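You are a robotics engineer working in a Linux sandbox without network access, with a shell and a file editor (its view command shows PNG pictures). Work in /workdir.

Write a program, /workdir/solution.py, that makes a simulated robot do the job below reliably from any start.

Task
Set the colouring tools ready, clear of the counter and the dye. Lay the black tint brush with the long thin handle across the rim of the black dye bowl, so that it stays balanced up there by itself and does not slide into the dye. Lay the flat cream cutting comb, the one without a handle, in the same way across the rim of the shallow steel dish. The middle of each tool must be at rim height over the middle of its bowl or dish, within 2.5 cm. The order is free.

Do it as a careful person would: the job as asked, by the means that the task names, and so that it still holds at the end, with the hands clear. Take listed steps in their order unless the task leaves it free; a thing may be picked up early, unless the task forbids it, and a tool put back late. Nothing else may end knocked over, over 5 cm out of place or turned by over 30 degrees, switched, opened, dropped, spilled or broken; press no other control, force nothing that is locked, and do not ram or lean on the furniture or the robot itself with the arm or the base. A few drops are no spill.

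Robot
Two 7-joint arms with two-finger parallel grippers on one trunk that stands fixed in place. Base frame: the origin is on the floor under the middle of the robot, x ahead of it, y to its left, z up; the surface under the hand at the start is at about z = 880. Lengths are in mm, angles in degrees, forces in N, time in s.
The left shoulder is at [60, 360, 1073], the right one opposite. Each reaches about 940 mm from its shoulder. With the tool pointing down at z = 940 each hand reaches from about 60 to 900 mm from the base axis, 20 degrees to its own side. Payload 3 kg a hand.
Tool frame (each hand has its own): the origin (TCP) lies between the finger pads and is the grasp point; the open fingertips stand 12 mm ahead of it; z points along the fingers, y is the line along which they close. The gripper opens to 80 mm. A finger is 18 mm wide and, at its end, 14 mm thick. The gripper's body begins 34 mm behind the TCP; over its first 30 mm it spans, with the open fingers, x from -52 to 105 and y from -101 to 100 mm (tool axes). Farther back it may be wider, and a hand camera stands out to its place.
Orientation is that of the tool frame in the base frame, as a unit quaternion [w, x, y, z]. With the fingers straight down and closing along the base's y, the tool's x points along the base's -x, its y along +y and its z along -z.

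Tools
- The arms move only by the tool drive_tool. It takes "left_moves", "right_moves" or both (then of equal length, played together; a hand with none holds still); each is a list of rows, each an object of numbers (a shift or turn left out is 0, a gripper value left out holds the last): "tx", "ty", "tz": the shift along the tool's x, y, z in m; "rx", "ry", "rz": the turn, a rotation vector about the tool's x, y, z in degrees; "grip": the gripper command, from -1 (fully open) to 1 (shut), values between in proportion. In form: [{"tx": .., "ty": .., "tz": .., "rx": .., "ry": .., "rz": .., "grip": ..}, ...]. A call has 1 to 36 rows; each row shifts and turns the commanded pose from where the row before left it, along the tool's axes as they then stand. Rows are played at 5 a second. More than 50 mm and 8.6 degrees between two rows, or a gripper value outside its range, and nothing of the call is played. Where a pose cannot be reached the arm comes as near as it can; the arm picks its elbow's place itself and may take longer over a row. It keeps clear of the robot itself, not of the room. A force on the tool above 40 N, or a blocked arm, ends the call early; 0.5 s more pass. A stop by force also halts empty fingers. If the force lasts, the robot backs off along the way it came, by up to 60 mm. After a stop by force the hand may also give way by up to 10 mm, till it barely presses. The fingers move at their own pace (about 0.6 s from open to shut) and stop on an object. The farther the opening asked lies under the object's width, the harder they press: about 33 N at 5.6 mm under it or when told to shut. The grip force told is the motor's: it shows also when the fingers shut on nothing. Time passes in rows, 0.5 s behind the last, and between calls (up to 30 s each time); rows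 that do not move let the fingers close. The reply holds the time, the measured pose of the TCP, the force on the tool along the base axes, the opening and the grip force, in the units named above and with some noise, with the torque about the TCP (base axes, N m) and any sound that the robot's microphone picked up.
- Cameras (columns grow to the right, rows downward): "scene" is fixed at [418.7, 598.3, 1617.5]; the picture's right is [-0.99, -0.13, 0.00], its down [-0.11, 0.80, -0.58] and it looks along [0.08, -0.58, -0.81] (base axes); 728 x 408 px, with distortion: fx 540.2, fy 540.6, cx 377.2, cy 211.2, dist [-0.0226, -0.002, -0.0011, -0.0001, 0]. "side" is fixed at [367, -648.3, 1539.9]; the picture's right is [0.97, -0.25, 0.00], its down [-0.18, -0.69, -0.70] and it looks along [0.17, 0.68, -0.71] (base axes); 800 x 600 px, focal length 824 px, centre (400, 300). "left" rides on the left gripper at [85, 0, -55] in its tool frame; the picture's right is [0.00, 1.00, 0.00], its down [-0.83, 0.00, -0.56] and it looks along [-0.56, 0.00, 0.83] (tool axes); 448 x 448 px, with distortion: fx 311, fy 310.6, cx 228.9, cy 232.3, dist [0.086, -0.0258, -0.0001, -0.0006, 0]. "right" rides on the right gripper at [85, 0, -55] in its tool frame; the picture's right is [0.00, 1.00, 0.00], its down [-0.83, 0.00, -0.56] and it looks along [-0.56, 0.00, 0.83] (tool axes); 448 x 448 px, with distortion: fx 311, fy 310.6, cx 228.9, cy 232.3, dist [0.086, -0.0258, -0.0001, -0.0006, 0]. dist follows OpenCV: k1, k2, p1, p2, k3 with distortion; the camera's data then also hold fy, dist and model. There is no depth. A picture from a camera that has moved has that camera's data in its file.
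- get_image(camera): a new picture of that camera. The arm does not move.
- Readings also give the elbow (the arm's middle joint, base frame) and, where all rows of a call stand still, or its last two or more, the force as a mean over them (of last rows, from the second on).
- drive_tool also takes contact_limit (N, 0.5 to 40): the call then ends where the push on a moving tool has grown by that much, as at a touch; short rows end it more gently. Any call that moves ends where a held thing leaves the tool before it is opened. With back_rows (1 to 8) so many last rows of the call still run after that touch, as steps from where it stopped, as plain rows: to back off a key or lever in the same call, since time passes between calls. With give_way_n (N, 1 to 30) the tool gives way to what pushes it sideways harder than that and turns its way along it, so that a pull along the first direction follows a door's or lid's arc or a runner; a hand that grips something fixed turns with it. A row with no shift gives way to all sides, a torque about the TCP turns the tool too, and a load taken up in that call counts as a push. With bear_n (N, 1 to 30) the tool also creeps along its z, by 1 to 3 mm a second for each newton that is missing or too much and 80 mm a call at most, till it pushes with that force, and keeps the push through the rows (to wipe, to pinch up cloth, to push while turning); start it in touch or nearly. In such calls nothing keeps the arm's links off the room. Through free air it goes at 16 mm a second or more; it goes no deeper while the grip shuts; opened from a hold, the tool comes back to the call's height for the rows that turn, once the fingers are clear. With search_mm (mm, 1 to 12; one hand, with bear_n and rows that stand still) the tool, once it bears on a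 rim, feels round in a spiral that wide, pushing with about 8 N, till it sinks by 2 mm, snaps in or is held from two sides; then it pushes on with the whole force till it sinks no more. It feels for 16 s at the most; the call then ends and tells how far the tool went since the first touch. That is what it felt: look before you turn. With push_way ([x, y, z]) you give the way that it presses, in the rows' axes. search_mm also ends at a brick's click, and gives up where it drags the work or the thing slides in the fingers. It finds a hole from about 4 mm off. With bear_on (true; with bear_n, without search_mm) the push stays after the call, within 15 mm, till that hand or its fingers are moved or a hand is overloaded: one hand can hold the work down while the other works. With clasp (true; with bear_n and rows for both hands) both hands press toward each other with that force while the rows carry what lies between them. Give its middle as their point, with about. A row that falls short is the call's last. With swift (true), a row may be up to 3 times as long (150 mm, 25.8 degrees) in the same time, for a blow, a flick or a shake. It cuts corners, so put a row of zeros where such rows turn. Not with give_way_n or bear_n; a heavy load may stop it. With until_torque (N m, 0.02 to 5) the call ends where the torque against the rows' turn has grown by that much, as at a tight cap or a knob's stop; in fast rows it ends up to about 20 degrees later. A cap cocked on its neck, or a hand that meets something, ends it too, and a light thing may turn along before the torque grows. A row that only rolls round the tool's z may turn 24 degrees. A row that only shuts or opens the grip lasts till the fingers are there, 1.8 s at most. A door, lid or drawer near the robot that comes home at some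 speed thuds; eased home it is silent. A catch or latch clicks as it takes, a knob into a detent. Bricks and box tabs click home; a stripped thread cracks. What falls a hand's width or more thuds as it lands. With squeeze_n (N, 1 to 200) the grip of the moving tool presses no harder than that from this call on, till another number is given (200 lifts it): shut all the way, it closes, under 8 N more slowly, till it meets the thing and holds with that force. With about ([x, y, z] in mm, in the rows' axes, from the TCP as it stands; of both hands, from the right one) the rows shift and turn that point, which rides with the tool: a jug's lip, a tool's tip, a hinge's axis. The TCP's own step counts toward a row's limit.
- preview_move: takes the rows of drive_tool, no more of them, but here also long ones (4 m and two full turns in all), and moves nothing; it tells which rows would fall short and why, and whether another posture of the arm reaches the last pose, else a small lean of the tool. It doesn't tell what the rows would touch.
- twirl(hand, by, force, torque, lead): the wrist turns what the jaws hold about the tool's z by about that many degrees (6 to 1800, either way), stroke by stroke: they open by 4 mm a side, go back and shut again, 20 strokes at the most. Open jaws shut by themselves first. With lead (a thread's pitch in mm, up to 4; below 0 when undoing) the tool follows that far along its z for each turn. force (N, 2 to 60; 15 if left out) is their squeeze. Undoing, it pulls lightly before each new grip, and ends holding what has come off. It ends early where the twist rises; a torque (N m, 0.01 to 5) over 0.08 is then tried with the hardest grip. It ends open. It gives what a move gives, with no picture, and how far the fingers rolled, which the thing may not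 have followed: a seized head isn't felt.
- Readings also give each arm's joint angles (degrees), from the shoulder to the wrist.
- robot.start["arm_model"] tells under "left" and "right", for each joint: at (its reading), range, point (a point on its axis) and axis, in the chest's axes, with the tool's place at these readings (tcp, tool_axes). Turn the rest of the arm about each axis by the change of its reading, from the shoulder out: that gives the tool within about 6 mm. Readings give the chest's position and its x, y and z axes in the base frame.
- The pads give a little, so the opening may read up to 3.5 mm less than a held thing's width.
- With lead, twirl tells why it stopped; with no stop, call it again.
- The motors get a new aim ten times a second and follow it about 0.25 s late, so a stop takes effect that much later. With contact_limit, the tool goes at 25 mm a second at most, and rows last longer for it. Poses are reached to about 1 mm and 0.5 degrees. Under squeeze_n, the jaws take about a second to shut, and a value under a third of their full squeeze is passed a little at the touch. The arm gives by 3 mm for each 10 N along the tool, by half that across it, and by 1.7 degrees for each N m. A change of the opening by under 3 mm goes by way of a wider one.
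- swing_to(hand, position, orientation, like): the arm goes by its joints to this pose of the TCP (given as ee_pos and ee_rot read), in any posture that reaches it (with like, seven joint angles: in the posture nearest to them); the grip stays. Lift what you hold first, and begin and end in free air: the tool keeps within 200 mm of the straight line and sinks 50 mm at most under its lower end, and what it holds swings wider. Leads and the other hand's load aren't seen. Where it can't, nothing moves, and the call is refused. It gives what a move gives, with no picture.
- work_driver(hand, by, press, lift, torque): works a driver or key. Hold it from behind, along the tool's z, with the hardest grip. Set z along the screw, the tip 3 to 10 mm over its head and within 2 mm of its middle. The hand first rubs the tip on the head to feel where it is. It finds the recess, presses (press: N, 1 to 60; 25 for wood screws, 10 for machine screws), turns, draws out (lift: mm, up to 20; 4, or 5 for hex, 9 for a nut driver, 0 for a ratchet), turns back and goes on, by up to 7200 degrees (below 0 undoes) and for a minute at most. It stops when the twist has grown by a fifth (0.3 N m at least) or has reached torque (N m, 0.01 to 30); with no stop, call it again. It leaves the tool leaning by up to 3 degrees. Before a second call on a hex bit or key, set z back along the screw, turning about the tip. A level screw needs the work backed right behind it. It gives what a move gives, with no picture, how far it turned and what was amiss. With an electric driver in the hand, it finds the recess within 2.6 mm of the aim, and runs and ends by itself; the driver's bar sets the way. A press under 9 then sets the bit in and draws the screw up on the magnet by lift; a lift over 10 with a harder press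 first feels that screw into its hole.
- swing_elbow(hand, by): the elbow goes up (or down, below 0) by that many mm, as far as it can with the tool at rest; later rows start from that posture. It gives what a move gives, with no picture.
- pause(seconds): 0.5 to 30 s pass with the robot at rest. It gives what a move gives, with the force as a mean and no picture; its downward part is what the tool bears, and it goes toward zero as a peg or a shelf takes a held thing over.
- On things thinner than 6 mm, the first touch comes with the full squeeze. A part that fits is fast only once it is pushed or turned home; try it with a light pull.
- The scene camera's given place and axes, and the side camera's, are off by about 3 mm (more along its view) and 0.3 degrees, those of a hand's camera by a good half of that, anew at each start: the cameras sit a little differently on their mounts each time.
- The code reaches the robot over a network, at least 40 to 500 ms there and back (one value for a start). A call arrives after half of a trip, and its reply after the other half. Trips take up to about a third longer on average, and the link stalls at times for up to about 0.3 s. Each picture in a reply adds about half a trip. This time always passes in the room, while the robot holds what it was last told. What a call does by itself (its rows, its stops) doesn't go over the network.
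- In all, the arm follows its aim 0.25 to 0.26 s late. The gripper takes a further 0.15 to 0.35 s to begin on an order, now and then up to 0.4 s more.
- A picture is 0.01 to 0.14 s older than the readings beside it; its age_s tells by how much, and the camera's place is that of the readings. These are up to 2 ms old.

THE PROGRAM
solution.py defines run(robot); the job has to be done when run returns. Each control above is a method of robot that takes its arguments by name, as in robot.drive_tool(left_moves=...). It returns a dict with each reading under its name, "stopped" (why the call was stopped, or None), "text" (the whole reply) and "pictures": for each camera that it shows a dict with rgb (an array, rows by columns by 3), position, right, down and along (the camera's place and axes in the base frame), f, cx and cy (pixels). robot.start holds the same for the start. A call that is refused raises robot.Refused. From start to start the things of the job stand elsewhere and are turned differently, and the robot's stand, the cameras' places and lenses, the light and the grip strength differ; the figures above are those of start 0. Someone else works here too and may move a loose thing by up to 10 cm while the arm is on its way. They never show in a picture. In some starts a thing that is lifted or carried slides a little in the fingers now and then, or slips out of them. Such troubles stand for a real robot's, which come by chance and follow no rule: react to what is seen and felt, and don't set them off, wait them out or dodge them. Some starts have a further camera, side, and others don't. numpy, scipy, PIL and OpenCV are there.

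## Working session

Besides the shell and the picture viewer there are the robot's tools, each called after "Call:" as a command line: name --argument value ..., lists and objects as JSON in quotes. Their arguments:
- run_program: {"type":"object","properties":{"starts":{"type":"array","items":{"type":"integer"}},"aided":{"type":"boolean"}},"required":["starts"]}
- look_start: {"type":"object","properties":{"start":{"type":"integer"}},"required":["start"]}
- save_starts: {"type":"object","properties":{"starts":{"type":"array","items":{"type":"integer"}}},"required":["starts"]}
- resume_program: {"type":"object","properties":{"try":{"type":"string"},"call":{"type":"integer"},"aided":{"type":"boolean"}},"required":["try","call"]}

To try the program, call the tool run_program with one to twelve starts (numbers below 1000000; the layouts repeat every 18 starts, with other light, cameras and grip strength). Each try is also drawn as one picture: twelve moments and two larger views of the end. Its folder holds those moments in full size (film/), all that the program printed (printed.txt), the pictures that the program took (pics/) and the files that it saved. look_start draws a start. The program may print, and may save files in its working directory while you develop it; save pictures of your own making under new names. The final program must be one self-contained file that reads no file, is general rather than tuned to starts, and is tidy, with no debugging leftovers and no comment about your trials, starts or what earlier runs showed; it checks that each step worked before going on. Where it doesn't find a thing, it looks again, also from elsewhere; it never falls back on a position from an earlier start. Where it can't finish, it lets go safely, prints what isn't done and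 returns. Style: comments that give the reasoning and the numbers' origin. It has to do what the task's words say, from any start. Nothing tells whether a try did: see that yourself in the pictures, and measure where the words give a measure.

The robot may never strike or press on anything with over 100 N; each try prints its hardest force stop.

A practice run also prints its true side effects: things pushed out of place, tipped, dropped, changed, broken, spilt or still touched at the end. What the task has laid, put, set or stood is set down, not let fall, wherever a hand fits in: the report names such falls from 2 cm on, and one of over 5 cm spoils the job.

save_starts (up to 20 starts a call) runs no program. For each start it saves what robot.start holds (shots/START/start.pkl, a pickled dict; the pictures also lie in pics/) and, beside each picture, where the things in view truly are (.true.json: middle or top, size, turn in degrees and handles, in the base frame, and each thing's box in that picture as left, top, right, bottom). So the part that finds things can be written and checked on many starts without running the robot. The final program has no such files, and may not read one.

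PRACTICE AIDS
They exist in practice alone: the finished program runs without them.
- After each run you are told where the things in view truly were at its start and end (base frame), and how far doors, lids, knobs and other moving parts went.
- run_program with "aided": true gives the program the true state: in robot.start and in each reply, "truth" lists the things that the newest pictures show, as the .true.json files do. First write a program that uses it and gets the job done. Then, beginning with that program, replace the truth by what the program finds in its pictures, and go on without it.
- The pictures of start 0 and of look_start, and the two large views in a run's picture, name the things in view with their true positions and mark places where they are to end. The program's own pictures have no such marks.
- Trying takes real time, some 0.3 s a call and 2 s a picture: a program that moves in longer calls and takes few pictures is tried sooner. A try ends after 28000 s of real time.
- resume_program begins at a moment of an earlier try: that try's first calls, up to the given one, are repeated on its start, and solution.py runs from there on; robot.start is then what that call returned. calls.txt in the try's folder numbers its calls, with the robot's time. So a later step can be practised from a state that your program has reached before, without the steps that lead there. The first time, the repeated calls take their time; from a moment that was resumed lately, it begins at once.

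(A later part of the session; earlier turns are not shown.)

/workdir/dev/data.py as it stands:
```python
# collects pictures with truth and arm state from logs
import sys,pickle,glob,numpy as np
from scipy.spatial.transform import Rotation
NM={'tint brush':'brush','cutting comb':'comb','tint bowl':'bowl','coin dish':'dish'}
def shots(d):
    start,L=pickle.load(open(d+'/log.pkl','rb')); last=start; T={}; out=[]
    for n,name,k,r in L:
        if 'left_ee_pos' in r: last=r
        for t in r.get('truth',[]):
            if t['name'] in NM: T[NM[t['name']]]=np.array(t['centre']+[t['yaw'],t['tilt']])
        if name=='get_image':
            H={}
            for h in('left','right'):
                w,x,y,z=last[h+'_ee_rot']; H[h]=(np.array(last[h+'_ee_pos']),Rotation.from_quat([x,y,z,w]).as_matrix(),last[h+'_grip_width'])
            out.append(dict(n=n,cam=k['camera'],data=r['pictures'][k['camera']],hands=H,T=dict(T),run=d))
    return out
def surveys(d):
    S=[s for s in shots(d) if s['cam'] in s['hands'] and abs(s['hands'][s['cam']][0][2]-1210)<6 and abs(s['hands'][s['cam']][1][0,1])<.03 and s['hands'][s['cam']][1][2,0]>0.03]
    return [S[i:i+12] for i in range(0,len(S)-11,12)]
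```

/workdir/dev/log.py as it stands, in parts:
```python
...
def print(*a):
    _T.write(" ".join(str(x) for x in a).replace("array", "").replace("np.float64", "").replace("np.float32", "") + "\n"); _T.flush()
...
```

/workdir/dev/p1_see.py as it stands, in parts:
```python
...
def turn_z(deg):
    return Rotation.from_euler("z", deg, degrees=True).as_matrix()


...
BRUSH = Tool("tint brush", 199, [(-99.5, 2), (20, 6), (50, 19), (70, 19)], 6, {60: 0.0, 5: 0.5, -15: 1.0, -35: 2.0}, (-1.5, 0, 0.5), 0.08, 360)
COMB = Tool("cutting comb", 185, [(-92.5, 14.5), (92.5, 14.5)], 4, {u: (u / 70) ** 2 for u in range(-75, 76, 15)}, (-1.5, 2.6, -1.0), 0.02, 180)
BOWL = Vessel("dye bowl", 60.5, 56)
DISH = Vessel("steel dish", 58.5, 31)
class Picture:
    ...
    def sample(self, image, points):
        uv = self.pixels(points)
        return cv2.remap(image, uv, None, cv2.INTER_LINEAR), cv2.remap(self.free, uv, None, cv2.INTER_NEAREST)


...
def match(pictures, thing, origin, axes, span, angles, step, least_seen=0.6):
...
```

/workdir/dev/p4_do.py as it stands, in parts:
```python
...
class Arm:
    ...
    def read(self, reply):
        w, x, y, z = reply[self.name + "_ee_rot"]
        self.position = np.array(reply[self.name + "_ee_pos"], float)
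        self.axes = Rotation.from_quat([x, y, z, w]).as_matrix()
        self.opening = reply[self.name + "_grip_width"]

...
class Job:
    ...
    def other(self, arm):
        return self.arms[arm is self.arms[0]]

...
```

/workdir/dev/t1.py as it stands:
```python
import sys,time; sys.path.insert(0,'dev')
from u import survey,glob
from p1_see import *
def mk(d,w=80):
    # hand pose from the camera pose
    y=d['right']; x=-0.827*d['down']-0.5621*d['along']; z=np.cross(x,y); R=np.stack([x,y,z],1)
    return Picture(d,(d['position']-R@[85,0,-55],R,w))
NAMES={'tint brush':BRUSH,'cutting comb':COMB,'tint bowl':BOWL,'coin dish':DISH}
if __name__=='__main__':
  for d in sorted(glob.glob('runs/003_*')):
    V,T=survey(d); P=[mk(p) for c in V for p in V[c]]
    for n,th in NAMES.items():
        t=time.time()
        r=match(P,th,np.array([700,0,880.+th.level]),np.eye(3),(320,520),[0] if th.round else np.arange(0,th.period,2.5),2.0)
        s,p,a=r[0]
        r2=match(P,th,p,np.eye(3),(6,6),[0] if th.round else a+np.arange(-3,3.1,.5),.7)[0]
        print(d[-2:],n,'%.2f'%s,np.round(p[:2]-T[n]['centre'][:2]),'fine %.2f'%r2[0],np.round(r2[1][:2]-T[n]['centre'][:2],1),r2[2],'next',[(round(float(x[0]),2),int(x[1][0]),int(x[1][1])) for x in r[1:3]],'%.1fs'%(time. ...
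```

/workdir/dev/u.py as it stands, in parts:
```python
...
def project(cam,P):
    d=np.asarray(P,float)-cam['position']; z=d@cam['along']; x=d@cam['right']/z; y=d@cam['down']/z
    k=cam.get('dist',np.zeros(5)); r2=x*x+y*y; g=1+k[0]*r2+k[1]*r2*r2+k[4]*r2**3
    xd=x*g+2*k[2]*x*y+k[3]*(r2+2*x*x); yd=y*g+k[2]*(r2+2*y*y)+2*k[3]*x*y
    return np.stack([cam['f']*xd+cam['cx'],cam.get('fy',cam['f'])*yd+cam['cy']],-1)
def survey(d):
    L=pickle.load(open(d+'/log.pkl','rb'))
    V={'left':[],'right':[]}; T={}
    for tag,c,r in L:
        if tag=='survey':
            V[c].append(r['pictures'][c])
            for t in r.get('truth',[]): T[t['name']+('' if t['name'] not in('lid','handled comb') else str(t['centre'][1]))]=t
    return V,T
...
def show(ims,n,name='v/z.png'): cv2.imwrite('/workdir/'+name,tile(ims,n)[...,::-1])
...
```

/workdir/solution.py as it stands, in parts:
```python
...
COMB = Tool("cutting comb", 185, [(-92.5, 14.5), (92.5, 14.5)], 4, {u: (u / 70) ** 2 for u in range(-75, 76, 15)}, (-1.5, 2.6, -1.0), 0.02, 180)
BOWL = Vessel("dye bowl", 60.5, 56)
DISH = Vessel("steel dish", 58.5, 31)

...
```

View /workdir/v/z.png

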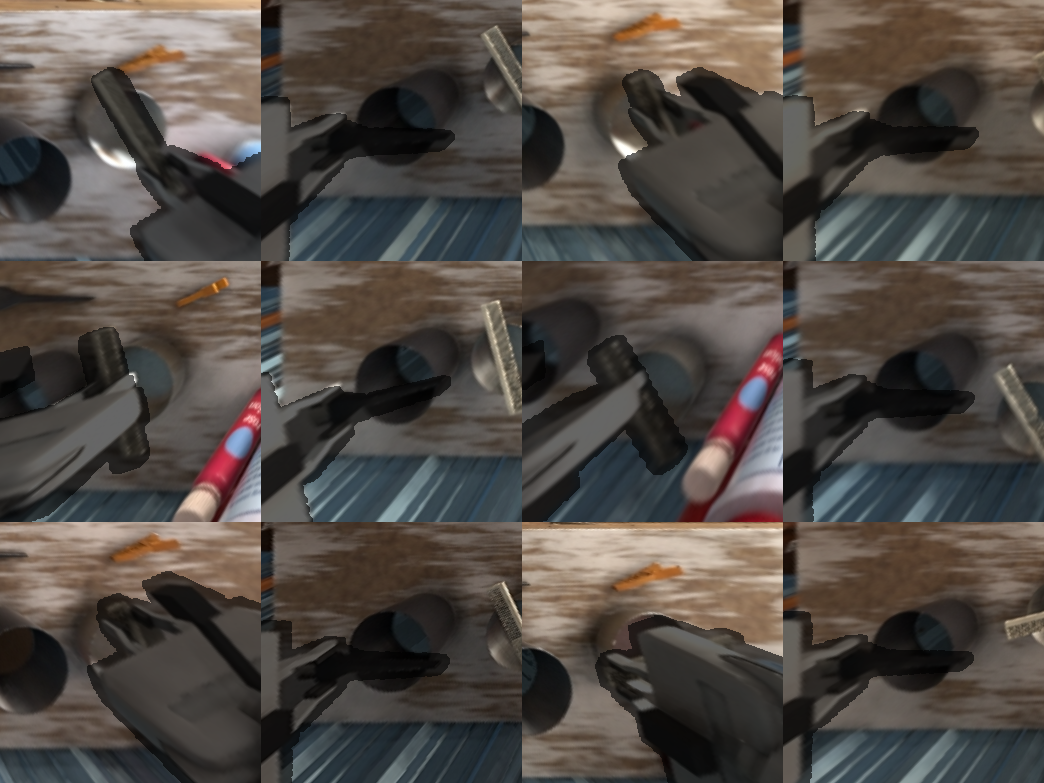

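```bash
cd /workdir
cat > dev/t5.py <<'E'
import sys,time; sys.path.insert(0,'dev')
from data import *
import u
exec(''.join(open(f'dev/{f}.py').read() for f in('p1_see',)))
from t1 import mk
def allsurveys():
    for d in sorted(glob.glob('runs/003_*')):
        V,T=u.survey(d); yield d[5:],[[mk(p) for p in V[c]] for c in V],{NM[k]:np.array(t['centre']+[t['yaw'],t['tilt']]) for k,t in T.items() if k in NM}
    for d in sorted(glob.glob('runs/00[46]_*')):
        S=surveys(d)
        for k in ([0,-1] if '006' in d else [0,1,-1]):
            s=S[k]; yield d[5:]+'/%d'%k,[[Picture(x['data'],x['hands'][c]) for x in s if x['cam']==c] for c in('left','right')],s[-1]['T']
def fields(pics,grid,step,colour,eps,eps2):
    tot=np.zeros(grid.shape[:2]+(4,),'f4'); cnt=np.zeros(grid.shape[:2],'f4')
    for p in pics:
        plan,free=p.sample(p.log,grid); free=cv2.erode(free,np.ones((5,5),'u1'))
        if not free.any(): continue
        plan=cv2.GaussianBlur(plan,(0,0),max(.8,.9/step)); g0,g1=(np.gradient(plan,axis=k)/min(step,1.5) for k in(0,1))
        a,b=g0@np.float32(colour),g1@np.float32(colour); n=np.sqrt(a*a+b*b+eps**2)
        m=(g0*g0+g1*g1).mean(2)+eps2**2
        tot+=np.dstack([a/n,b/n,(g0*g0-g1*g1).mean(2)/m,(2*g0*g1).mean(2)/m])*free[...,None]; cnt+=free
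    return tot/np.maximum(cnt,1)[...,None],cnt>0
def parts(rows,th,pos,ang,colour,eps,eps2):
    # best over small shifts per hand of (signed,unsigned) x (side a, side b)
    out=[];step=1.
    a,b=np.meshgrid(np.arange(-112,113.),np.arange(-30,31.),indexing='ij'); R=turn_z(ang)
    grid=pos+a[...,None]*R[:,0]+b[...,None]*R[:,1]
    w=np.linalg.norm(th.normals,axis=1); n=th.normals/w[:,None]; n2=np.c_[n[:,0]**2-n[:,1]**2,2*n[:,0]*n[:,1]]
    for pics in rows:
        F,seen=fields(pics,grid,step,colour,eps,eps2); res=[]
        for du in range(-6,7):
            for dv in range(-4,5):
                i=np.round(th.points+[112+du,30+dv]).astype(int); f=F[i[:,0],i[:,1]]; s=seen[i[:,0],i[:,1]]*w
                e=np.c_[(f[:,:2]*n).sum(1),(f[:,2:]*n2).sum(1)]*s[:,None]
                res.append([e[h].sum(0)/max(s[h].sum(),.6*w[h].sum()) for h in(th.points[:,1]>0,th.points[:,1]<=0)])
        res=np.array(res).min(1); out.append([res[:,0].max(),res[:,1].max(),res.mean(1).max()])
    return np.max(out,0)
if __name__=='__main__':
  C=[]
  for nm,rows,T in allsurveys():
    P=rows[0]+rows[1]
    for n,th,v,vt in(('comb',COMB,'dish',DISH),('brush',BRUSH,'bowl',BOWL)):
        t=T[n]; on=t[2]>900; tp=np.r_[t[:2],(880+vt.height*on)+th.level]
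        c=[('true_rim' if on else 'true',tp,t[3])]
        for kind,org,sp in(('false',np.array([T['bowl'][0]+20,T['bowl'][1]+180,880.+th.level]),(260,520)),('false_rim',np.r_[T[v][:2],880+vt.height+th.level],(60,60))):
            c+=[(kind,p,a) for s,p,a in match(P,th,org,np.eye(3),sp,np.arange(0,th.period,2.5),2.) if np.linalg.norm((p-tp)[:2])>(70 if kind=='false' else 25) and p[0]>T['bowl'][0]-215][:3]
        C.append((nm,n,c))
  pickle.dump(C,open('/tmp/cands.pkl','wb'))
E
time python3 dev/t5.py; cat > dev/t6.py <<'E'
from t5 import *
C={(a,b):c for a,b,c in pickle.load(open('/tmp/cands.pkl','rb'))}
V={'comb':[((-1.5,2.6,-1.0),.02,.06),((-1.3,2.8,-.8),.03,.03),((-1.1,3,-.7),.04,.1)],'brush':[((-1.5,0,.5),.08,.06),((-1.5,0,.5),.04,.03),((-1,0,0),.05,.015)]}
R={}
for nm,rows,T in allsurveys():
    for n,th in(('comb',COMB),('brush',BRUSH)):
        for k,v in enumerate(V[n]):
            for kind,p,a in C[nm,n]: R.setdefault((n,k,kind),[]).append(parts(rows,th,p,a,*v))
for n in V:
    for k,v in enumerate(V[n]):
        print(n,v)
        for kind in('true','false','true_rim','false_rim'):
            r=np.array(R[n,k,kind]); print('   ',kind,len(r),'signed/unsigned/mean',np.round(r.min(0) if 'true' in kind else r.max(0),2),'median',np.round(np.median(r,0),2))
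E
time python3 dev/t6.py
```

```text
comb ((-1.5, 2.6, -1.0), 0.02, 0.06)
    true 15 signed/unsigned/mean [0.55 0.31 0.41] median [0.66 0.39 0.51]
    false 71 signed/unsigned/mean [0.44 0.33 0.35] median [0.24 0.16 0.19]
    true_rim 9 signed/unsigned/mean [0.39 0.41 0.39] median [0.57 0.52 0.52]
    false_rim 72 signed/unsigned/mean [0.41 0.33 0.34] median [0.21 0.08 0.13]
comb ((-1.3, 2.8, -0.8), 0.03, 0.03)
    true 15 signed/unsigned/mean [0.28 0.44 0.38] median [0.55 0.52 0.54]
    false 71 signed/unsigned/mean [0.54 0.44 0.42] median [0.31 0.26 0.26]
    true_rim 9 signed/unsigned/mean [0.68 0.55 0.59] median [0.77 0.67 0.71]
    false_rim 72 signed/unsigned/mean [0.53 0.44 0.47] median [0.22 0.12 0.14]
comb ((-1.1, 3, -0.7), 0.04, 0.1)
    true 15 signed/unsigned/mean [0.22 0.22 0.23] median [0.52 0.28 0.38]
    false 71 signed/unsigned/mean [0.55 0.24 0.34] median [0.31 0.11 0.2 ]
    true_rim 9 signed/unsigned/mean [0.68 0.28 0.48] median [0.77 0.36 0.59]
    false_rim 72 signed/unsigned/mean [0.53 0.24 0.37] median [0.21 0.05 0.12]
brush ((-1.5, 0, 0.5), 0.08, 0.06)
    true 16 signed/unsigned/mean [0.71 0.39 0.53] median [0.77 0.43 0.58]
    false 72 signed/unsigned/mean [0.56 0.42 0.48] median [0.33 0.22 0.25]
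    true_rim 8 signed/unsigned/mean [0.26 0.38 0.27] median [0.34 0.44 0.33]
    false_rim 72 signed/unsigned/mean [0.44 0.31 0.35] median [0.2  0.12 0.14]
brush ((-1.5, 0, 0.5), 0.04, 0.03)
    true 16 signed/unsigned/mean [0.84 0.59 0.69] median [0.89 0.62 0.74]
    false 72 signed/unsigned/mean [0.72 0.58 0.64] median [0.41 0.31 0.33]
    true_rim 8 signed/unsigned/mean [0.25 0.51 0.34] median [0.35 0.57 0.39]
    false_rim 72 signed/unsigned/mean [0.55 0.38 0.41] median [0.26 0.17 0.2 ]
brush ((-1, 0, 0), 0.05, 0.015)
    true 16 signed/unsigned/mean [0.7  0.68 0.7 ] median [0.77 0.73 0.73]
    false 72 signed/unsigned/mean [0.67 0.65 0.63] median [0.37 0.37 0.34]
    true_rim 8 signed/unsigned/mean [0.24 0.57 0.37] median [0.35 0.65 0.42]
    false_rim 72 signed/unsigned/mean [0.52 0.45 0.44] median [0.25 0.21 0.2 ]
real	2m49.551s
user	2m49.428s
sys	0m1.905s

real	0m44.347s
user	0m44.213s
sys	0m0.287s
```

```bash
cd /workdir; cat > dev/t6.py <<'E'
from t5 import *
C={(a,b):c for a,b,c in pickle.load(open('/tmp/cands.pkl','rb'))}
V={'comb':[((-1.5,2.6,-1.0),.02,.06),((-1.42,2.68,-.92),.025,.03)],'brush':[((-1.5,0,.5),.08,.03)]}
R={}
for nm,rows,T in allsurveys():
    for n,th in(('comb',COMB),('brush',BRUSH)):
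        t=T[n]
        for k,v in enumerate(V[n]):
            for kind,p,a in C[nm,n]:
                d=(p-t[:3])@turn_z(t[3])
                if 'false' in kind and abs(d[0])<190 and abs(d[1])<45: kind='overlap'
                R.setdefault((n,k,kind),[]).append((parts(rows,th,p,a,*v),nm,np.round(p[:2]-T['bowl'][:2]+[680,-180]),a))
for n in V:
    for k,v in enumerate(V[n]):
        print(n,v)
        for kind in('true','false','true_rim','false_rim'):
            j=1 if 'rim' in kind and n=='brush' else 0
            r=sorted(R[n,k,kind],key=lambda x:x[0][j]*(1 if 'true' in kind else -1))[:3]
            print('   ',kind,'; '.join('%.2f/%.2f %s %s %d'%(x[0][0],x[0][1],x[1][-9:],x[2],x[3]) for x in r))
E
time python3 dev/t6.py
```

```text
comb ((-1.5, 2.6, -1.0), 0.02, 0.06)
    true 0.55/0.31 start27/0 [554. 279.] -78; 0.56/0.38 start28/0 [484. 197.] -78; 0.59/0.46 3_start22 [510. 241.] -78
    false 0.32/0.12 tart18/-1 [ 960. -518.] 167; 0.31/0.28 tart26/-1 [ 472. -372.] 90; 0.31/0.31 start31/0 [ 476. -372.] 90
    true_rim 0.39/0.49 tart25/-1 [736.  -3.] 18; 0.40/0.52 start25/1 [736.  -3.] 18; 0.47/0.57 tart29/-1 [751. -23.] -150
    false_rim 0.31/0.08 start27/0 [682.  79.] 15; 0.29/0.10 start30/0 [727.  42.] 85; 0.27/0.17 3_start21 [727. -22.] 172
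comb ((-1.42, 2.68, -0.92), 0.025, 0.03)
    true 0.41/0.49 start28/0 [484. 197.] -78; 0.47/0.44 start27/0 [554. 279.] -78; 0.53/0.47 start18/0 [530. 256.] -78
    false 0.38/0.38 start29/0 [ 472. -374.] 90; 0.37/0.39 tart27/-1 [ 470. -370.] 90; 0.37/0.42 3_start21 [ 476. -370.] 90
    true_rim 0.61/0.68 start25/1 [736.  -3.] 18; 0.62/0.63 tart25/-1 [736.  -3.] 18; 0.66/0.60 tart18/-1 [695.   3.] 11
    false_rim 0.34/0.14 start30/0 [727.  42.] 85; 0.33/0.22 start29/0 [812.   6.] 62; 0.33/0.21 tart26/-1 [575.  41.] 95
brush ((-1.5, 0, 0.5), 0.08, 0.03)
    true 0.71/0.60 3_start18 [ 550. -230.] -90; 0.72/0.61 start18/0 [ 550. -230.] -90; 0.72/0.63 3_start20 [ 550. -230.] -90
    false 0.56/0.58 3_start18 [930. 452.] 197; 0.54/0.54 3_start20 [932. 456.] 197; 0.48/0.54 start25/1 [888. 482.] 37
    true_rim 0.35/0.51 tart28/-1 [ 679. -179.] -74; 0.44/0.53 tart27/-1 [ 675. -176.] -88; 0.33/0.55 tart18/-1 [ 679. -186.] -86
    false_rim 0.42/0.38 start31/0 [ 670. -192.] 32; 0.28/0.32 3_start22 [ 684. -200.] 175; 0.31/0.31 3_start20 [ 674. -194.] 42
real	0m22.812s
user	0m22.267s
sys	0m0.453s
```

```bash
cd /workdir; mkdir -p dev/old; cp dev/p?_*.py dev/old/
cat > dev/p1_see.py <<'E'
"""Lay the cutting comb across the steel dish and the tint brush across the dye bowl.

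Both hand cameras survey the counter from above. The four things are found by their outlines, and
stereo maps everything else, so that grips and ways can be chosen clear of it. One tool is then laid
while the other hand watches the vessel. Whatever came of that, the next survey tells what is left
to do: it is the check of the work and the way back from every mishap.

Lengths are in mm, angles in degrees and forces in N, in the base frame unless said otherwise.
"""
import functools
import itertools

import cv2
import numpy as np
from scipy import ndimage, sparse
from scipy.sparse.csgraph import dijkstra
from scipy.spatial.transform import Rotation

COUNTER_Z = 880.0  # from the robot's description; the fingers still feel for the counter


def turn_z(angle):
    return Rotation.from_euler("z", angle, degrees=True).as_matrix()


def turn_y(angle):
    return Rotation.from_euler("y", angle, degrees=True).as_matrix()


# ------------------------------------------------------------------------------------ the things


class Tool:
    """A flat tool. u runs along it from its middle; profile gives the half width at each u."""

    round = False

    def __init__(self, name, length, profile, thickness, sites, colour, faint, period, sure):
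        self.name, self.length, self.thickness, self.period = name, length, thickness, period
        self.sites = sites  # where it can be gripped, each with a cost for being awkward
        self.colour = np.float32(colour)  # the mix of log R, G, B in which it outshines the counter
        self.faint = faint  # a step per mm of that mix below which an edge counts as grain
        self.sure = sure  # the outline score from which it counts as found
        self.profile = np.array(profile, float)
        self.width = 2 * self.profile[:, 1].max()
        corners = np.vstack([self.profile * [1, -1], self.profile[::-1]])
        points, normals = [], []
        for a, b in zip(corners, np.roll(corners, -1, axis=0)):
            count = int(np.linalg.norm(b - a) / 3.5) + 1
            points += [a + (b - a) * (k + 0.5) / count for k in range(count)]
            normals += [np.array([a[1] - b[1], b[0] - a[0]]) / np.linalg.norm(b - a)] * count
        self.points, self.normals = np.array(points), np.array(normals)
        # The short ends alone fix the place along the tool, so they count three times.
        self.weights = 1 + 2 * np.abs(self.normals[:, 0])
        self.sides = (self.points[:, 1] > 0).astype(int)
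        self.outline_z = thickness - 1

    def width_at(self, u):
        return 2 * np.interp(u, *self.profile.T)


class Vessel:
    """A round vessel, known by the circle of its rim."""

    round = True
    sure = 0.3
    outline_z = 0

    def __init__(self, name, radius, height):
        self.name, self.radius, self.rim_z = name, radius, COUNTER_Z + height
        a = np.radians(np.arange(0, 360, 4))
        self.normals = np.stack([np.cos(a), np.sin(a)], 1)
        self.points = radius * self.normals
        self.weights, self.sides = np.ones(len(a)), np.zeros(len(a), int)


# The sizes are those of the things themselves. The brush's outline is its black part: the handle,
# the shoulder and the head, whose parallel sides are the best place to hold it. It is darker than
# the counter, and less red. The comb is about as bright as the counter but greener; it can be held
# anywhere, best near its middle. An outline scores 1 if all of it lies on sharp edges; wood grain
# and clutter give the brush up to 0.45, the comb 0.35 and a rim 0.25.
BRUSH = Tool("tint brush", 199, [(-99.5, 2), (20, 6), (50, 19), (70, 19)], 6,
             sites={60: 0.0, 5: 1.0, -15: 1.5, -35: 2.5, -55: 4.0},
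             colour=(-1.5, 0, 0.5), faint=0.08, period=360, sure=0.5)
COMB = Tool("cutting comb", 185, [(-92.5, 14.5), (92.5, 14.5)], 4,
            sites={u: (u / 60) ** 2 for u in range(-75, 76, 15)},
            colour=(-1.5, 2.6, -1.0), faint=0.02, period=180, sure=0.42)
BOWL = Vessel("dye bowl", 60.5, 56)
DISH = Vessel("steel dish", 58.5, 31)
# The comb goes first: the brush, once laid, lies higher and would be more in the way.
JOBS = ((COMB, DISH), (BRUSH, BOWL))

UPWARD = 2.5  # heights are known better than places, so 1 mm above a thing counts as 2.5 beside it


class Place:
    """Where a thing is: the middle of a vessel's rim, or of a tool's underside with its heading and
    its pitch (above 0 where its +u end is the higher)."""

    def __init__(self, thing, position, heading=0.0, pitch=0.0, score=1.0):
        self.thing, self.position = thing, np.array(position, float)
        self.heading, self.pitch, self.score = heading, pitch, score
        self.axes = turn_z(heading) @ turn_y(-pitch)

    def distance(self, points):
        """How far the points are from the thing and from the space under it."""
        d = points - self.position.astype(np.float32)
        if self.thing.round:
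            aside, above = np.hypot(d[..., 0], d[..., 1]) - self.thing.radius - 2, d[..., 2]
            # Fingertips may dip 18 mm inside the rim: that is above the dye and the dish's floor.
            inside = np.minimum(-aside - 8, above + 18)
        else:
            u, v, above = np.moveaxis(d @ self.axes.astype(np.float32), -1, 0)
            aside = np.hypot(np.maximum(np.abs(u) - self.thing.length / 2, 0),
                             np.maximum(np.abs(v) - self.thing.width / 2, 0))
            above, inside = above - self.thing.thickness - 2, 0
        return np.maximum(np.hypot(np.maximum(aside, 0), UPWARD * np.maximum(above, 0)), inside)

    def hull(self, margin):
        """The corners of a convex body round the thing."""
        thing = self.thing
        if thing.round:
            # Both vessels narrow to about four fifths at the foot.
            rings = ((thing.radius + margin, 0), (0.8 * thing.radius + margin, COUNTER_Z - thing.rim_z))
            return self.position + [(*(r * n), z) for r, z in rings for n in thing.normals[::3]]
        u, v = thing.length / 2 + margin, thing.width / 2 + margin
        corners = itertools.product((-u, u), (-v, v), (0, thing.thickness))
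        return self.position + np.array(list(corners)) @ self.axes.T


# ---------------------------------------------------------------------------------------- seeing

HIDDEN, OPEN, VESSEL = 0, 1, 2


class Picture:
    """A picture with its camera; zones tells of each pixel what is known to lie there."""

    def __init__(self, data, hand):
        self.data, self.rgb = data, np.asarray(data["rgb"])
        # Steps of the logarithm do not change with the light or the camera's colour cast.
        self.log = np.log(self.rgb.astype(np.float32) + 10)
        self.position, self.right, self.down, self.along = (
            np.asarray(data[key], float) for key in ("position", "right", "down", "along"))
        self.zones = np.full(self.rgb.shape[:2], HIDDEN, np.uint8)
        self.zones[2:-2, 2:-2] = OPEN
        # The camera's own fingers, each a tip and a thicker root, with 2 to 3 mm to spare.
        position, axes, opening = hand
        for side, (across, along) in itertools.product((-1, 1), (((-2, 17), (14, -8)), ((4, 30), (-6, -40)))):
            box = [(x, side * (opening / 2 + y), z) for x in (-12, 12) for y in across for z in along]
            self.mark(position + np.array(box) @ axes.T, HIDDEN)

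    def pixels(self, points):
        d = points - self.position
        depth = np.maximum(d @ self.along, 1e-3)
        x, y = d @ self.right / depth, d @ self.down / depth
        k1, k2, p1, p2, k3 = self.data.get("dist", np.zeros(5))
        # Far outside the picture the lens's polynomial would fold back, so it is held still there.
        xc, yc = np.clip(x, -0.9, 0.9), np.clip(y, -0.9, 0.9)
        r2 = xc * xc + yc * yc
        gain = 1 + r2 * (k1 + r2 * (k2 + r2 * k3))
        x = x * gain + 2 * p1 * xc * yc + p2 * (r2 + 2 * xc * xc)
        y = y * gain + 2 * p2 * xc * yc + p1 * (r2 + 2 * yc * yc)
        u = self.data["f"] * x + self.data["cx"]
        v = self.data.get("fy", self.data["f"]) * y + self.data["cy"]
        return np.clip(np.stack([u, v], -1), -5000, 5000).astype(np.float32)

    def silhouette(self, hull):
        mask = np.zeros_like(self.zones)
        cv2.fillConvexPoly(mask, cv2.convexHull(np.round(self.pixels(hull)).astype(np.int32)), 1)
        return mask > 0

    def mark(self, hull, zone):
        self.zones[self.silhouette(hull) & (self.zones != HIDDEN)] = zone

    def covers(self, hull, points):
        """Which of the points lie in line with the convex body, seen from this camera."""
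        pixels = np.clip(np.round(self.pixels(points)).astype(int), 0, np.array(self.zones.shape[::-1]) - 1)
        return self.silhouette(hull)[pixels[..., 1], pixels[..., 0]]

    def sample(self, image, points):
        pixels = self.pixels(points)
        return (cv2.remap(image, pixels, None, cv2.INTER_LINEAR),
                cv2.remap(self.zones, pixels, None, cv2.INTER_NEAREST))

    def slopes(self, grid, step):
        """The picture thrown on a level grid: its slopes along x and y for each colour, and its zones."""
        plan, zones = self.sample(self.log, grid)
        plan = cv2.GaussianBlur(plan, (0, 0), max(0.8, 0.9 / step))
        # An edge is blurred over some 1.5 mm; a coarser grid takes all of it in one step.
        gx, gy = (np.gradient(plan, axis=k) / np.float32(min(step, 1.5)) for k in (0, 1))
        return gx, gy, zones * cv2.erode(np.minimum(zones, OPEN), np.ones((5, 5), np.uint8))


def level_grid(middle, z, counts, step):
    x, y = np.meshgrid(*(c + np.arange(-n, n + 1) * step for c, n in zip(middle, counts)), indexing="ij")
    return np.dstack([x, y, np.full_like(x, z)])


def edge_field(pictures, thing, grid, step):
    """The mean over the pictures of the edges on a level grid. Edges that really lie at the grid's
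    height agree and stay; those above or below it blur away.

    Against the counter a tool's edge has a known sign: layers 0 and 1 point into the tool. Against
    black dye or shining steel it has not, nor has a rim: layers 2 and 3 hold the doubled angle of
    such edges. Layer 4 tells where anything is seen at all.
    """
    total = np.zeros((5, *grid.shape[:2]), np.float32)
    for picture in pictures:
        gx, gy, zones = picture.slopes(grid, step)
        unsigned = zones != HIDDEN if thing.round else zones == VESSEL
        xx, yy, xy = (np.einsum("ijc,ijc->ij", a, b) / 3 for a, b in ((gx, gx), (gy, gy), (gx, gy)))
        total[2:4] += np.array([xx - yy, 2 * xy]) * (unsigned / (xx + yy + 0.03 ** 2))  # 0.03: the grain
        if not thing.round:
            slope = np.array([gx @ thing.colour, gy @ thing.colour])
            total[:2] += slope * ((zones == OPEN) / np.sqrt((slope ** 2).sum(0) + thing.faint ** 2))
        total[4] += zones != HIDDEN
    return total / np.maximum(total[4], 1)


def match(pictures, thing, middle, span, poses, step):
    """The places within span of middle where the thing's outline fits best, the best first.

    poses lists the (z, heading, pitch) to try. A tool scores as the worse of its two long sides,
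    which a single long edge such as the counter's cannot feign.
    """
    counts = (np.array(span) / step).astype(int)
    rows, columns = 2 * counts + 1
    reach = int(np.linalg.norm(thing.points, axis=1).max() / step) + 2
    base_z = poses[0][0] + thing.outline_z

    @functools.lru_cache(None)
    def layer(k):
        return edge_field(pictures, thing, level_grid(middle, base_z + 2 * step * k, counts + reach, step), step)

    best, choice = np.full((rows, columns), -1.0), np.zeros((rows, columns), int)
    mass = np.bincount(thing.sides, thing.weights)[:, None, None]
    for index, (z, heading, pitch) in enumerate(poses):
        points = thing.points @ (turn_z(heading) @ turn_y(-pitch))[:, :2].T + [0, 0, z - poses[0][0]]
        cells = np.round(points / [step, step, 2 * step]).astype(int) + [reach, reach, 0]
        nx, ny = turn_z(heading)[:2, :2] @ thing.normals.T
        mixes = np.float32(np.array([nx, ny, nx * nx - ny * ny, 2 * nx * ny]) * thing.weights).T
        fit, seen = np.zeros((2, len(mass), rows, columns), np.float32)
        for (i, j, k), mix, weight, side in zip(cells, mixes, np.float32(thing.weights), thing.sides):
            window = layer(k)[:, i:i + rows, j:j + columns]
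            fit[side] += np.einsum("c,cij->ij", mix, window[:4])
            seen[side] += weight * window[4]
        # Up to 40 % of the outline may be out of sight without loss.
        score = (fit / np.maximum(seen, 0.6 * mass)).min(0)
        choice[score > best] = index
        best = np.maximum(best, score)
    peaks = np.argwhere(best == ndimage.maximum_filter(best, int(40 / step)))
    places = []
    for i, j in sorted(peaks, key=lambda peak: -best[tuple(peak)])[:20]:
        z, heading, pitch = poses[choice[i, j]]
        x, y = middle[:2] + (np.array([i, j]) - counts) * step
        places.append(Place(thing, (x, y, z), heading, pitch, best[i, j]))
    return places


def refine(cameras, place, leaning):
    """Fit a rough place finely. The two cameras disagree by up to 5 mm, which would blur their
    mean, so each is fitted alone."""
    turns = [0] if place.thing.round else np.arange(-2.25, 2.3, 0.75)
    rises, tips = ((0, -6, -3, 3, 6), (0, -3, -1.5, 1.5, 3)) if leaning else ([0], [0])
    poses = [(place.position[2] + rise, place.heading + turn, place.pitch + tip)
             for rise, turn, tip in itertools.product(rises, turns, tips)]
    fits = [match(pictures, place.thing, place.position, (7, 7), poses, 0.9)[0] for pictures in cameras]
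    best = max(fits, key=lambda fit: fit.score)
    if best.score > 0:
        weights = [max(fit.score - 0.7 * best.score, 0) for fit in fits]
        best.position = np.average([fit.position for fit in fits], axis=0, weights=weights)
    return best


def locate(cameras, thing, middle, span, poses, possible, leaning=False):
    """The best place of the thing that is possible, or None. cameras holds each camera's pictures."""
    rough = match(sum(cameras, []), thing, np.asarray(middle, float), span, poses, 2.5)
    places = [refine(cameras, place, leaning) for place in list(filter(possible, rough))[:3]]
    return max(places, key=lambda place: place.score, default=None)


def stands_still(before, after, place):
    """Whether a vessel is still where it was, told from two pictures from the same viewpoint.

    A rim that is mostly hidden is hard to know by its circle, so the vessel's whole look in the
    first picture is sought in the second, as far as 110 mm around. It correlates by about 0.9 with
    itself and by 0.4 at most with other things.
    """
    step, half, around = 1.5, 56, 74
    grid = level_grid(place.position, place.position[2], (half + around,) * 2, step)
    fields, seen = [], []
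    for picture in (before, after):
        gx, gy, zones = picture.slopes(grid, step)
        slope = np.dstack([gx.mean(2), gy.mean(2)])
        seen.append(np.float32(zones != HIDDEN))
        fields.append(slope / np.sqrt((slope ** 2).sum(2, keepdims=True) + 0.03 ** 2) * seen[-1][..., None])
    inner = (slice(around, -around),) * 2
    mask = (seen[0] * before.covers(place.hull(4), grid))[inner]
    template = fields[0][inner] * mask[..., None]
    energy = (template ** 2).sum(2)

    def correlate(image, kernel):
        return cv2.matchTemplate(np.float32(image), np.float32(kernel), cv2.TM_CCORR)

    least = 0.2 * energy.sum() + 1e-6  # less than a fifth of the vessel proves little
    score = correlate(fields[1], template) / np.sqrt(
        np.maximum(correlate(seen[1], energy), least) * np.maximum(correlate((fields[1] ** 2).sum(2), mask), least))
    here = score[around - 4:around + 5, around - 4:around + 5].max()
    return here > max(0.55, score.max() - 0.03)
E
python3 - <<'E'
s=open('/workdir/dev/old/p2_room.py').read()
open('/workdir/dev/p2_room.py','w').write('''

# -------------------------------------------------------------------------------------- the room


def stereo_points(a, b):
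    """The points that two pictures of one hand camera, taken side by side, both show."""
    if (b.position - a.position) @ a.right < 0:
        a, b = b, a
    base = np.linalg.norm(b.position - a.position)
    across = (b.position - a.position) / base
    along = a.along - across * (a.along @ across)
    along /= np.linalg.norm(along)
    rows, columns = a.zones.shape
    f, most = a.data["f"], 128  # over a base of 70 mm, a shift of 128 px is 170 mm from the camera
    u, v = np.meshgrid(np.arange(-most, columns) - columns / 2, np.arange(rows) - rows / 2)
    rays = u[..., None] / f * across + v[..., None] / f * np.cross(along, across) + along
    (rgb_a, zones_a), (rgb_b, zones_b) = (p.sample(p.rgb, p.position + 100 * rays) for p in (a, b))
    # P1 and P2 are OpenCV's advice for 5 x 5 blocks in colour.
    matcher = cv2.StereoSGBM_create(0, most, 5, P1=600, P2=2400, disp12MaxDiff=1, uniquenessRatio=10,
                                    speckleWindowSize=100, speckleRange=1, mode=cv2.STEREO_SGBM_MODE_HH)
    shift = matcher.compute(rgb_a, rgb_b) / 16.0
    partner = np.clip(np.round(np.arange(columns + most) - shift).astype(int), 0, columns + most - 1)
    good = (shift > 10) & (zones_a != HIDDEN) & (np.take_along_axis(zones_b, partner, 1) != HIDDEN)
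    rays, shift = rays[good], shift[good]
    # The errors of the camera's mount offset all shifts alike; the counter tells by how much.
    excess = shift - f * base * rays[:, 2] / (COUNTER_Z - a.position[2])
    if np.any(np.abs(excess) < 3):
        shift = shift - np.median(excess[np.abs(excess) < 3])
    return a.position + rays * (f * base / shift)[:, None]


class Room:
    """What stands on the counter: the job's things by their places, and a map of all the rest."""

    CELL = 4.0
    CORNER = np.array([300.0, -680.0, COUNTER_Z])  # the map spans all that the hands can reach
    SHAPE = (200, 340, 32)

    def __init__(self, pairs):
        self.clouds = [(a, b, stereo_points(a, b)) for a, b in pairs]
        self.places = {}
        level = [np.isfinite(self.tops(cloud[np.abs(cloud[:, 2] - COUNTER_Z) < 5])) for _, _, cloud in self.clouds]
        level = ndimage.binary_opening(np.sum(level, axis=0) >= 2, iterations=3)
        counter = np.zeros(self.SHAPE[:2], np.uint8)
        if level.any():
            cv2.fillConvexPoly(counter, cv2.convexHull(cv2.findNonZero(level.astype(np.uint8))), 1)
        self.inland = ndimage.distance_transform_edt(counter) * self.CELL  # how far from its edge
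        self.map_clutter()

    def cells(self, points):
        size = points.shape[-1]
        index = np.floor((points - self.CORNER[:size].astype(np.float32)) / self.CELL).astype(np.int32)
        return tuple(np.clip(index[..., k], 0, self.SHAPE[k] - 1) for k in range(size))

    def tops(self, cloud):
        top = np.full(self.SHAPE[:2], -np.inf)
        np.maximum.at(top, self.cells(cloud[:, :2]), cloud[:, 2] - COUNTER_Z)
        return ndimage.maximum_filter(top, 3)

    def map_clutter(self):
        """Map all but the things in places. Those are left out with what stereo makes of them: dye,
        steel and the comb's teeth fool it, and it smears a rim up to 35 mm outward."""
        tops = []
        for a, b, cloud in self.clouds:
            keep = np.ones(len(cloud), bool)
            for place in self.places.values():
                keep &= ~a.covers(place.hull(12), cloud) & ~b.covers(place.hull(12), cloud)
                if place.thing.round:
                    d = cloud - place.position
                    keep &= (np.hypot(d[:, 0], d[:, 1]) > place.thing.radius + 35) | (d[:, 2] > 10)
            tops.append(self.tops(cloud[keep]))
        height = np.sort(tops, axis=0)[-2]  # two pairs of pictures must agree
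        # What is taller than the vessels is gone round, never over. The ground behind it is unseen
        # and counts as taken, as do gaps of under 60 mm beside it.
        tall = np.maximum.accumulate(ndimage.binary_opening(height > 60), axis=0)
        tall = ndimage.minimum_filter1d(ndimage.maximum_filter1d(tall, 15, axis=1), 15, axis=1)
        # Stereo is good to about 8 mm in height: lower bumps are noise, and higher ones get that much more.
        self.top = np.where(tall, np.inf, np.where(ndimage.binary_opening(height > 8), height + 8, -np.inf))
        solid = self.top[..., None] > np.arange(self.SHAPE[2]) * self.CELL
        self.gap = (ndimage.distance_transform_edt(~solid, (1, 1, UPWARD)) * self.CELL).astype(np.float32)

    def clearance(self, points, ignore=()):
        gap = self.gap[self.cells(points)]
        for thing, place in self.places.items():
            if thing not in ignore:
                gap = np.minimum(gap, place.distance(points))
        return gap

    def possible(self, place):
        """Whether a thing could be there: over the counter, and in no vessel or tall thing."""
        cell = self.cells(place.position[:2])
        if place.thing.round:
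            others = [other.position[:2] for other in self.places.values() if other.thing.round]
            return self.inland[cell] > 30 and all(np.linalg.norm(place.position[:2] - other) > 100 for other in others)
        return self.inland[cell] > 0 and self.top[cell] < np.inf

    def find_things(self, cameras, disturbed):
        """Fill places from the pictures. disturbed tells where tools were last that may have fallen."""
        middle, span = (710, 0), (290, 540)  # as far as the hands reach over the counter
        for vessel in (BOWL, DISH):
            place = locate(cameras, vessel, middle, span, [(vessel.rim_z, 0, 0)], self.possible)
            if place and place.score > vessel.sure:
                self.places[vessel] = place
                for picture in sum(cameras, []):
                    picture.mark(place.hull(2), VESSEL)
        self.map_clutter()
        vessels = list(self.places.values())
        for tool, _ in JOBS:
            headings = np.arange(0, tool.period, 3.0)
            found = [locate(cameras, tool, middle, span, [(COUNTER_Z, h, 0) for h in headings], self.possible)]
            for rim in vessels:
                poses = [(rim.position[2], h, 0) for h in headings]
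                found.append(locate(cameras, tool, rim.position, (55, 55), poses, self.possible))
            best = max(filter(None, found), key=lambda place: place.score, default=None)
            if tool in disturbed:
                # A fallen tool may lean on something, its lower end on the counter or held up a little.
                poses = [(COUNTER_Z + foot + tool.length / 2 * abs(np.sin(np.radians(pitch))), heading, pitch)
                         for foot in (1, 10, 20) for heading in headings for pitch in range(-30, 31, 5)]
                place = locate(cameras, tool, disturbed[tool], (90, 90), poses, self.possible, leaning=True)
                # With so many more poses to choose from, it has to fit clearly better than a level one.
                if place and (best is None or place.score > best.score + 0.06):
                    best = place
            if best and best.score > tool.sure:
                self.places[tool] = best
        self.map_clutter()
''')
E
cat > dev/t7.py <<'E'
import sys,time; sys.path.insert(0,'dev')
from data import *
import u
exec(''.join(open(f'dev/{f}.py').read() for f in('p1_see','p2_room')))
def mk(d,w=80):
    y=d['right']; x=-0.827*d['down']-0.5621*d['along']; z=np.cross(x,y); R=np.stack([x,y,z],1)
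    return Picture(d,(d['position']-R@[85,0,-55],R,w))
TH={'brush':BRUSH,'comb':COMB,'bowl':BOWL,'dish':DISH}
def get(spec):
    d,k=spec.split(':'); d='runs/'+d
    if '003_' in d:
        V,T=u.survey(d); return [[mk(p) for p in V[c]] for c in V],{NM[k]:np.array(t['centre']+[t['yaw'],t['tilt']]) for k,t in T.items() if k in NM}
    S=surveys(d); s=sum([S[int(i)] for i in k.split(',')],[])
    return [[Picture(x['data'],x['hands'][c]) for x in s if x['cam']==c] for c in('left','right')],s[-1]['T']
def pairs(cams): return [(a,b) for row in cams for a,b in zip(row,row[1:]) if np.linalg.norm(a.position-b.position)<90]
_refine=refine; ALL=[]
def refine(c,p,l):
    r=_refine(c,p,l); ALL.append(r); return r
def report(spec,room,T):
    o=spec
    for n,th in TH.items():
        t=T[n]; p=room.places.get(th)
        def false(q):
            d=(q.position-t[:3])@turn_z(t[3]); return np.hypot(*d[:2])>20 if th.round else not(abs(d[0])<190 and abs(d[1])<45)
        f=max([q.score for q in ALL if q.thing is th and false(q)],default=0)
        if p is None: o+=f' | {n} NONE/{f:.2f}'; continue
        o+=' | %s %.2f/%.2f e%.0f'%(n,p.score,f,np.linalg.norm((p.position-t[:3])[:2]))
        if not th.round: o+=' z%.0f h%.0f'%(p.position[2]+(4 if th is BRUSH else 2)-t[2],(p.heading-t[3]+th.period/2)%th.period-th.period/2)+('R' if t[2]>900 else '')+(' p%.0f/%.0f'%(p.pitch,t[4]) if p.pitch or t[4]>1 else '')
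    ALL.clear(); return o
if __name__=='__main__':
  for spec in sys.argv[1:]:
    cams,T=get(spec); t=time.time(); room=Room(pairs(cams)); room.find_things(cams,{})
    print(report(spec,room,T),'%.0fs'%(time.time()-t),flush=True)
E
export OMP_NUM_THREADS=1 OPENBLAS_NUM_THREADS=1
python3 dev/t7.py 003_start18:0 003_start21:0 004_start18:1 004_start18:-1 004_start25:1 004_start25:-1 006_start26:0 006_start26:-1 006_start27:0 > /tmp/a.txt 2>&1 &
python3 dev/t7.py 006_start27:-1 006_start28:0 006_start28:-1 006_start29:0 006_start29:-1 006_start30:0 006_start30:-1 006_start31:0 006_start31:-1 > /tmp/b.txt 2>&1; wait; cat /tmp/a.txt /tmp/b.txt
```

```text
003_start18:0 | brush 0.72/0.40 e3 z0 h-1 | comb 0.65/0.29 e1 z0 h0 | bowl 0.88/0.24 e1 | dish 0.63/0.30 e1 15s
003_start21:0 | brush 0.76/0.28 e3 z-0 h0 | comb 0.78/0.34 e4 z0 h0 | bowl 0.83/0.42 e3 | dish 0.74/0.32 e4 13s
004_start18:1 | brush 0.74/0.35 e3 z0 h-1 | comb 0.67/0.30 e0 z0 h0 | bowl 0.86/0.36 e2 | dish 0.64/0.26 e1 14s
004_start18:-1 | brush 0.57/0.40 e2 z-0 h-1R | comb 0.65/0.30 e2 z0 h-0R | bowl 0.81/0.24 e3 | dish 0.46/0.26 e1 16s
004_start25:1 | brush 0.79/0.39 e3 z-0 h0 | comb 0.64/0.36 e3 z0 h0R | bowl 0.86/0.25 e3 | dish 0.50/0.31 e2 13s
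004_start25:-1 | brush 0.65/0.44 e2 z0 h-0R | comb 0.63/0.31 e3 z-0 h0R | bowl 0.77/0.24 e2 | dish 0.51/0.29 e2 11s
006_start26:0 | brush 0.77/0.37 e2 z0 h0 | comb 0.68/0.24 e2 z0 h0 | bowl 0.88/0.30 e4 | dish 0.81/0.27 e2 15s
006_start26:-1 | brush 0.62/0.42 e4 z0 h0R | comb 0.75/0.34 e4 z0 h0R | bowl 0.77/0.25 e5 | dish 0.61/0.30 e2 14s
006_start27:0 | brush 0.79/0.29 e3 z0 h-1 | comb 0.56/0.30 e4 z0 h-1 | bowl 0.84/0.42 e4 | dish 0.72/0.26 e2 16s
006_start27:-1 | brush 0.61/0.41 e5 z-0 h-1R | comb 0.77/0.34 e5 z-0 h-0R | bowl 0.77/0.23 e4 | dish 0.54/0.29 e4 16s
006_start28:0 | brush 0.77/0.33 e4 z0 h0 | comb 0.66/0.32 e4 z0 h0 | bowl 0.85/0.31 e3 | dish 0.80/0.32 e3 13s
006_start28:-1 | brush 0.55/0.40 e3 z-0 h-0R | comb 0.75/0.34 e3 z-0 h0R | bowl 0.78/0.28 e3 | dish 0.59/0.32 e3 14s
006_start29:0 | brush 0.78/0.34 e0 z0 h0 | comb 0.61/0.29 e2 z0 h0 | bowl 0.85/0.35 e2 | dish 0.68/0.30 e1 17s
006_start29:-1 | brush 0.60/0.39 e1 z-0 h-0R | comb 0.63/0.32 e2 z0 h0R | bowl 0.76/0.27 e1 | dish 0.46/0.31 e2 14s
006_start30:0 | brush 0.81/0.30 e3 z0 h0 | comb 0.82/0.34 e3 z0 h0 | bowl 0.92/0.28 e2 | dish 0.69/0.26 e3 15s
006_start30:-1 | brush 0.63/0.38 e2 z0 h-2R | comb 0.70/0.33 e2 z0 h0R | bowl 0.87/0.19 e2 | dish 0.51/0.26 e3 16s
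006_start31:0 | brush 0.72/0.35 e2 z-0 h0 | comb 0.84/0.25 e2 z0 h0 | bowl 0.92/0.36 e1 | dish 0.84/0.28 e2 14s
006_start31:-1 | brush 0.67/0.39 e1 z-0 h-1R | comb 0.69/0.34 e1 z0 h0R | bowl 0.86/0.28 e1 | dish 0.70/0.27 e2 15s
```

```bash
cd /workdir
grep -B3 -A4 'stopped\|short' runs/007_start35/log.txt | cut -c1-330; grep -B2 -A3 'stopped\|short' runs/007_start37/log.txt | cut -c1-330; grep -h -B2 '^lowered' runs/006_*/log.txt | grep '  #' | cut -c1-130 | head -12
```

```text
APPROACH steel dish [848. -14. 911.]
   #4 t8.0 left n16 [520.9, -14.2, 1120.8] F [-0.5, 0.0, -0.6] w 80.2 0.1 q7 -50.5  
   #5 t10.5 left n10 [732.5, -14.3, 1097.6] F [-1.4, -0.8, 0.8] w 80.2 0.0 q7 -60.3  
the left arm fell short
   #6 t16.2 left n24 [479.1, 400.7, 1211.4] F [-0.4, -0.3, 0.5] w 80.2 0.0 q7 -1.3  
APPROACH dye bowl [ 780. -180.  936.]
   #7 t20.2 right n16 [520.6, -180.6, 1120.4] F [-1.1, 0.1, 0.1] w 79.9 0.0 q7 -68.6  
   #8 t22.5 right n8 [749.6, -180.6, 1117.1] F [0.3, 0.4, 0.7] w 79.9 0.0 q7 -75.8  
   #6 t10.5 left n1 [732.2, -17.1, 1092.8] F [-0.5, -0.4, -0.1] w 79.9 0.0 q7 -59.6  
   #7 t11.4 left n1 [732.7, -16.7, 1093.0] F [-1.5, -0.1, 1.2] w 79.9 0.1 q7 -59.6  
the left arm fell short
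   #8 t17.2 left n24 [480.5, 402.1, 1209.1] F [0.3, -0.4, 0.6] w 79.9 0.1 q7 -1.6  
APPROACH dye bowl [ 730. -180.  936.]
   #9 t21.1 right n16 [518.6, -179.4, 1120.3] F [-0.2, -0.2, -0.5] w 80.0 0.0 q7 -68.2  
   #36 t80.3 left n30 [718.6, 12.2, 931.7] F [0.3, -0.4, -0.3] w 28.2 22.0 q7 -121.0  ['a touch in row 15; it went on from row 30'
   #79 t174.1 right n30 [728.1, -241.6, 950.2] F [0.1, -0.3, 0.4] w 37.4 21.8 q7 -79.4  ['a touch in row 25; it went on from row 3
   #36 t69.2 left n30 [680.4, 62.9, 924.3] F [-0.3, 0.2, 0.0] w 28.0 25.6 q7 45.5  ['a touch in row 25; it went on from row 30']
   #79 t148.0 right n30 [726.2, -189.9, 949.1] F [0.6, 0.2, -0.3] w 37.5 25.5 q7 -74.8  ['a touch in row 27; it went on from row 3
   #36 t79.3 right n30 [696.5, -35.9, 924.8] F [0.0, -0.8, -0.4] w 27.8 39.1 q7 13.9  ['a touch in row 24; it went on from row 30'
   #79 t166.7 right n30 [745.6, -238.1, 949.0] F [0.0, -1.0, 0.2] w 37.0 38.8 q7 -95.3  ['a touch in row 25; it went on from row 3
   #66 t137.1 right n30 [774.4, -38.7, 926.5] F [-0.2, 0.5, -0.8] w 27.8 26.8 q7 -3.7  ['a touch in row 22; it went on from row 30
   #109 t215.2 right n30 [728.7, -242.2, 950.0] F [0.6, -0.1, -0.8] w 37.5 27.3 q7 -80.3  ['a touch in row 24; it went on from row
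   #36 t70.1 left n30 [664.6, -82.9, 923.9] F [0.5, 0.7, 1.0] w 28.0 31.8 q7 55.8  ['a touch in row 24; it went on from row 30']
   #79 t146.9 right n30 [731.0, -292.0, 948.9] F [0.6, -0.3, 0.4] w 37.5 32.2 q7 -84.4  ['a touch in row 25; it went on from row 3
   #36 t75.4 left n30 [663.4, -94.0, 924.9] F [-0.6, -0.8, 1.2] w 27.8 40.7 q7 -25.3  ['a touch in row 23; it went on from row 30'
   #79 t161.6 right n30 [680.1, -290.7, 950.0] F [0.6, -0.2, 0.3] w 37.2 40.9 q7 -84.1  ['a touch in row 26; it went on from row 3
```

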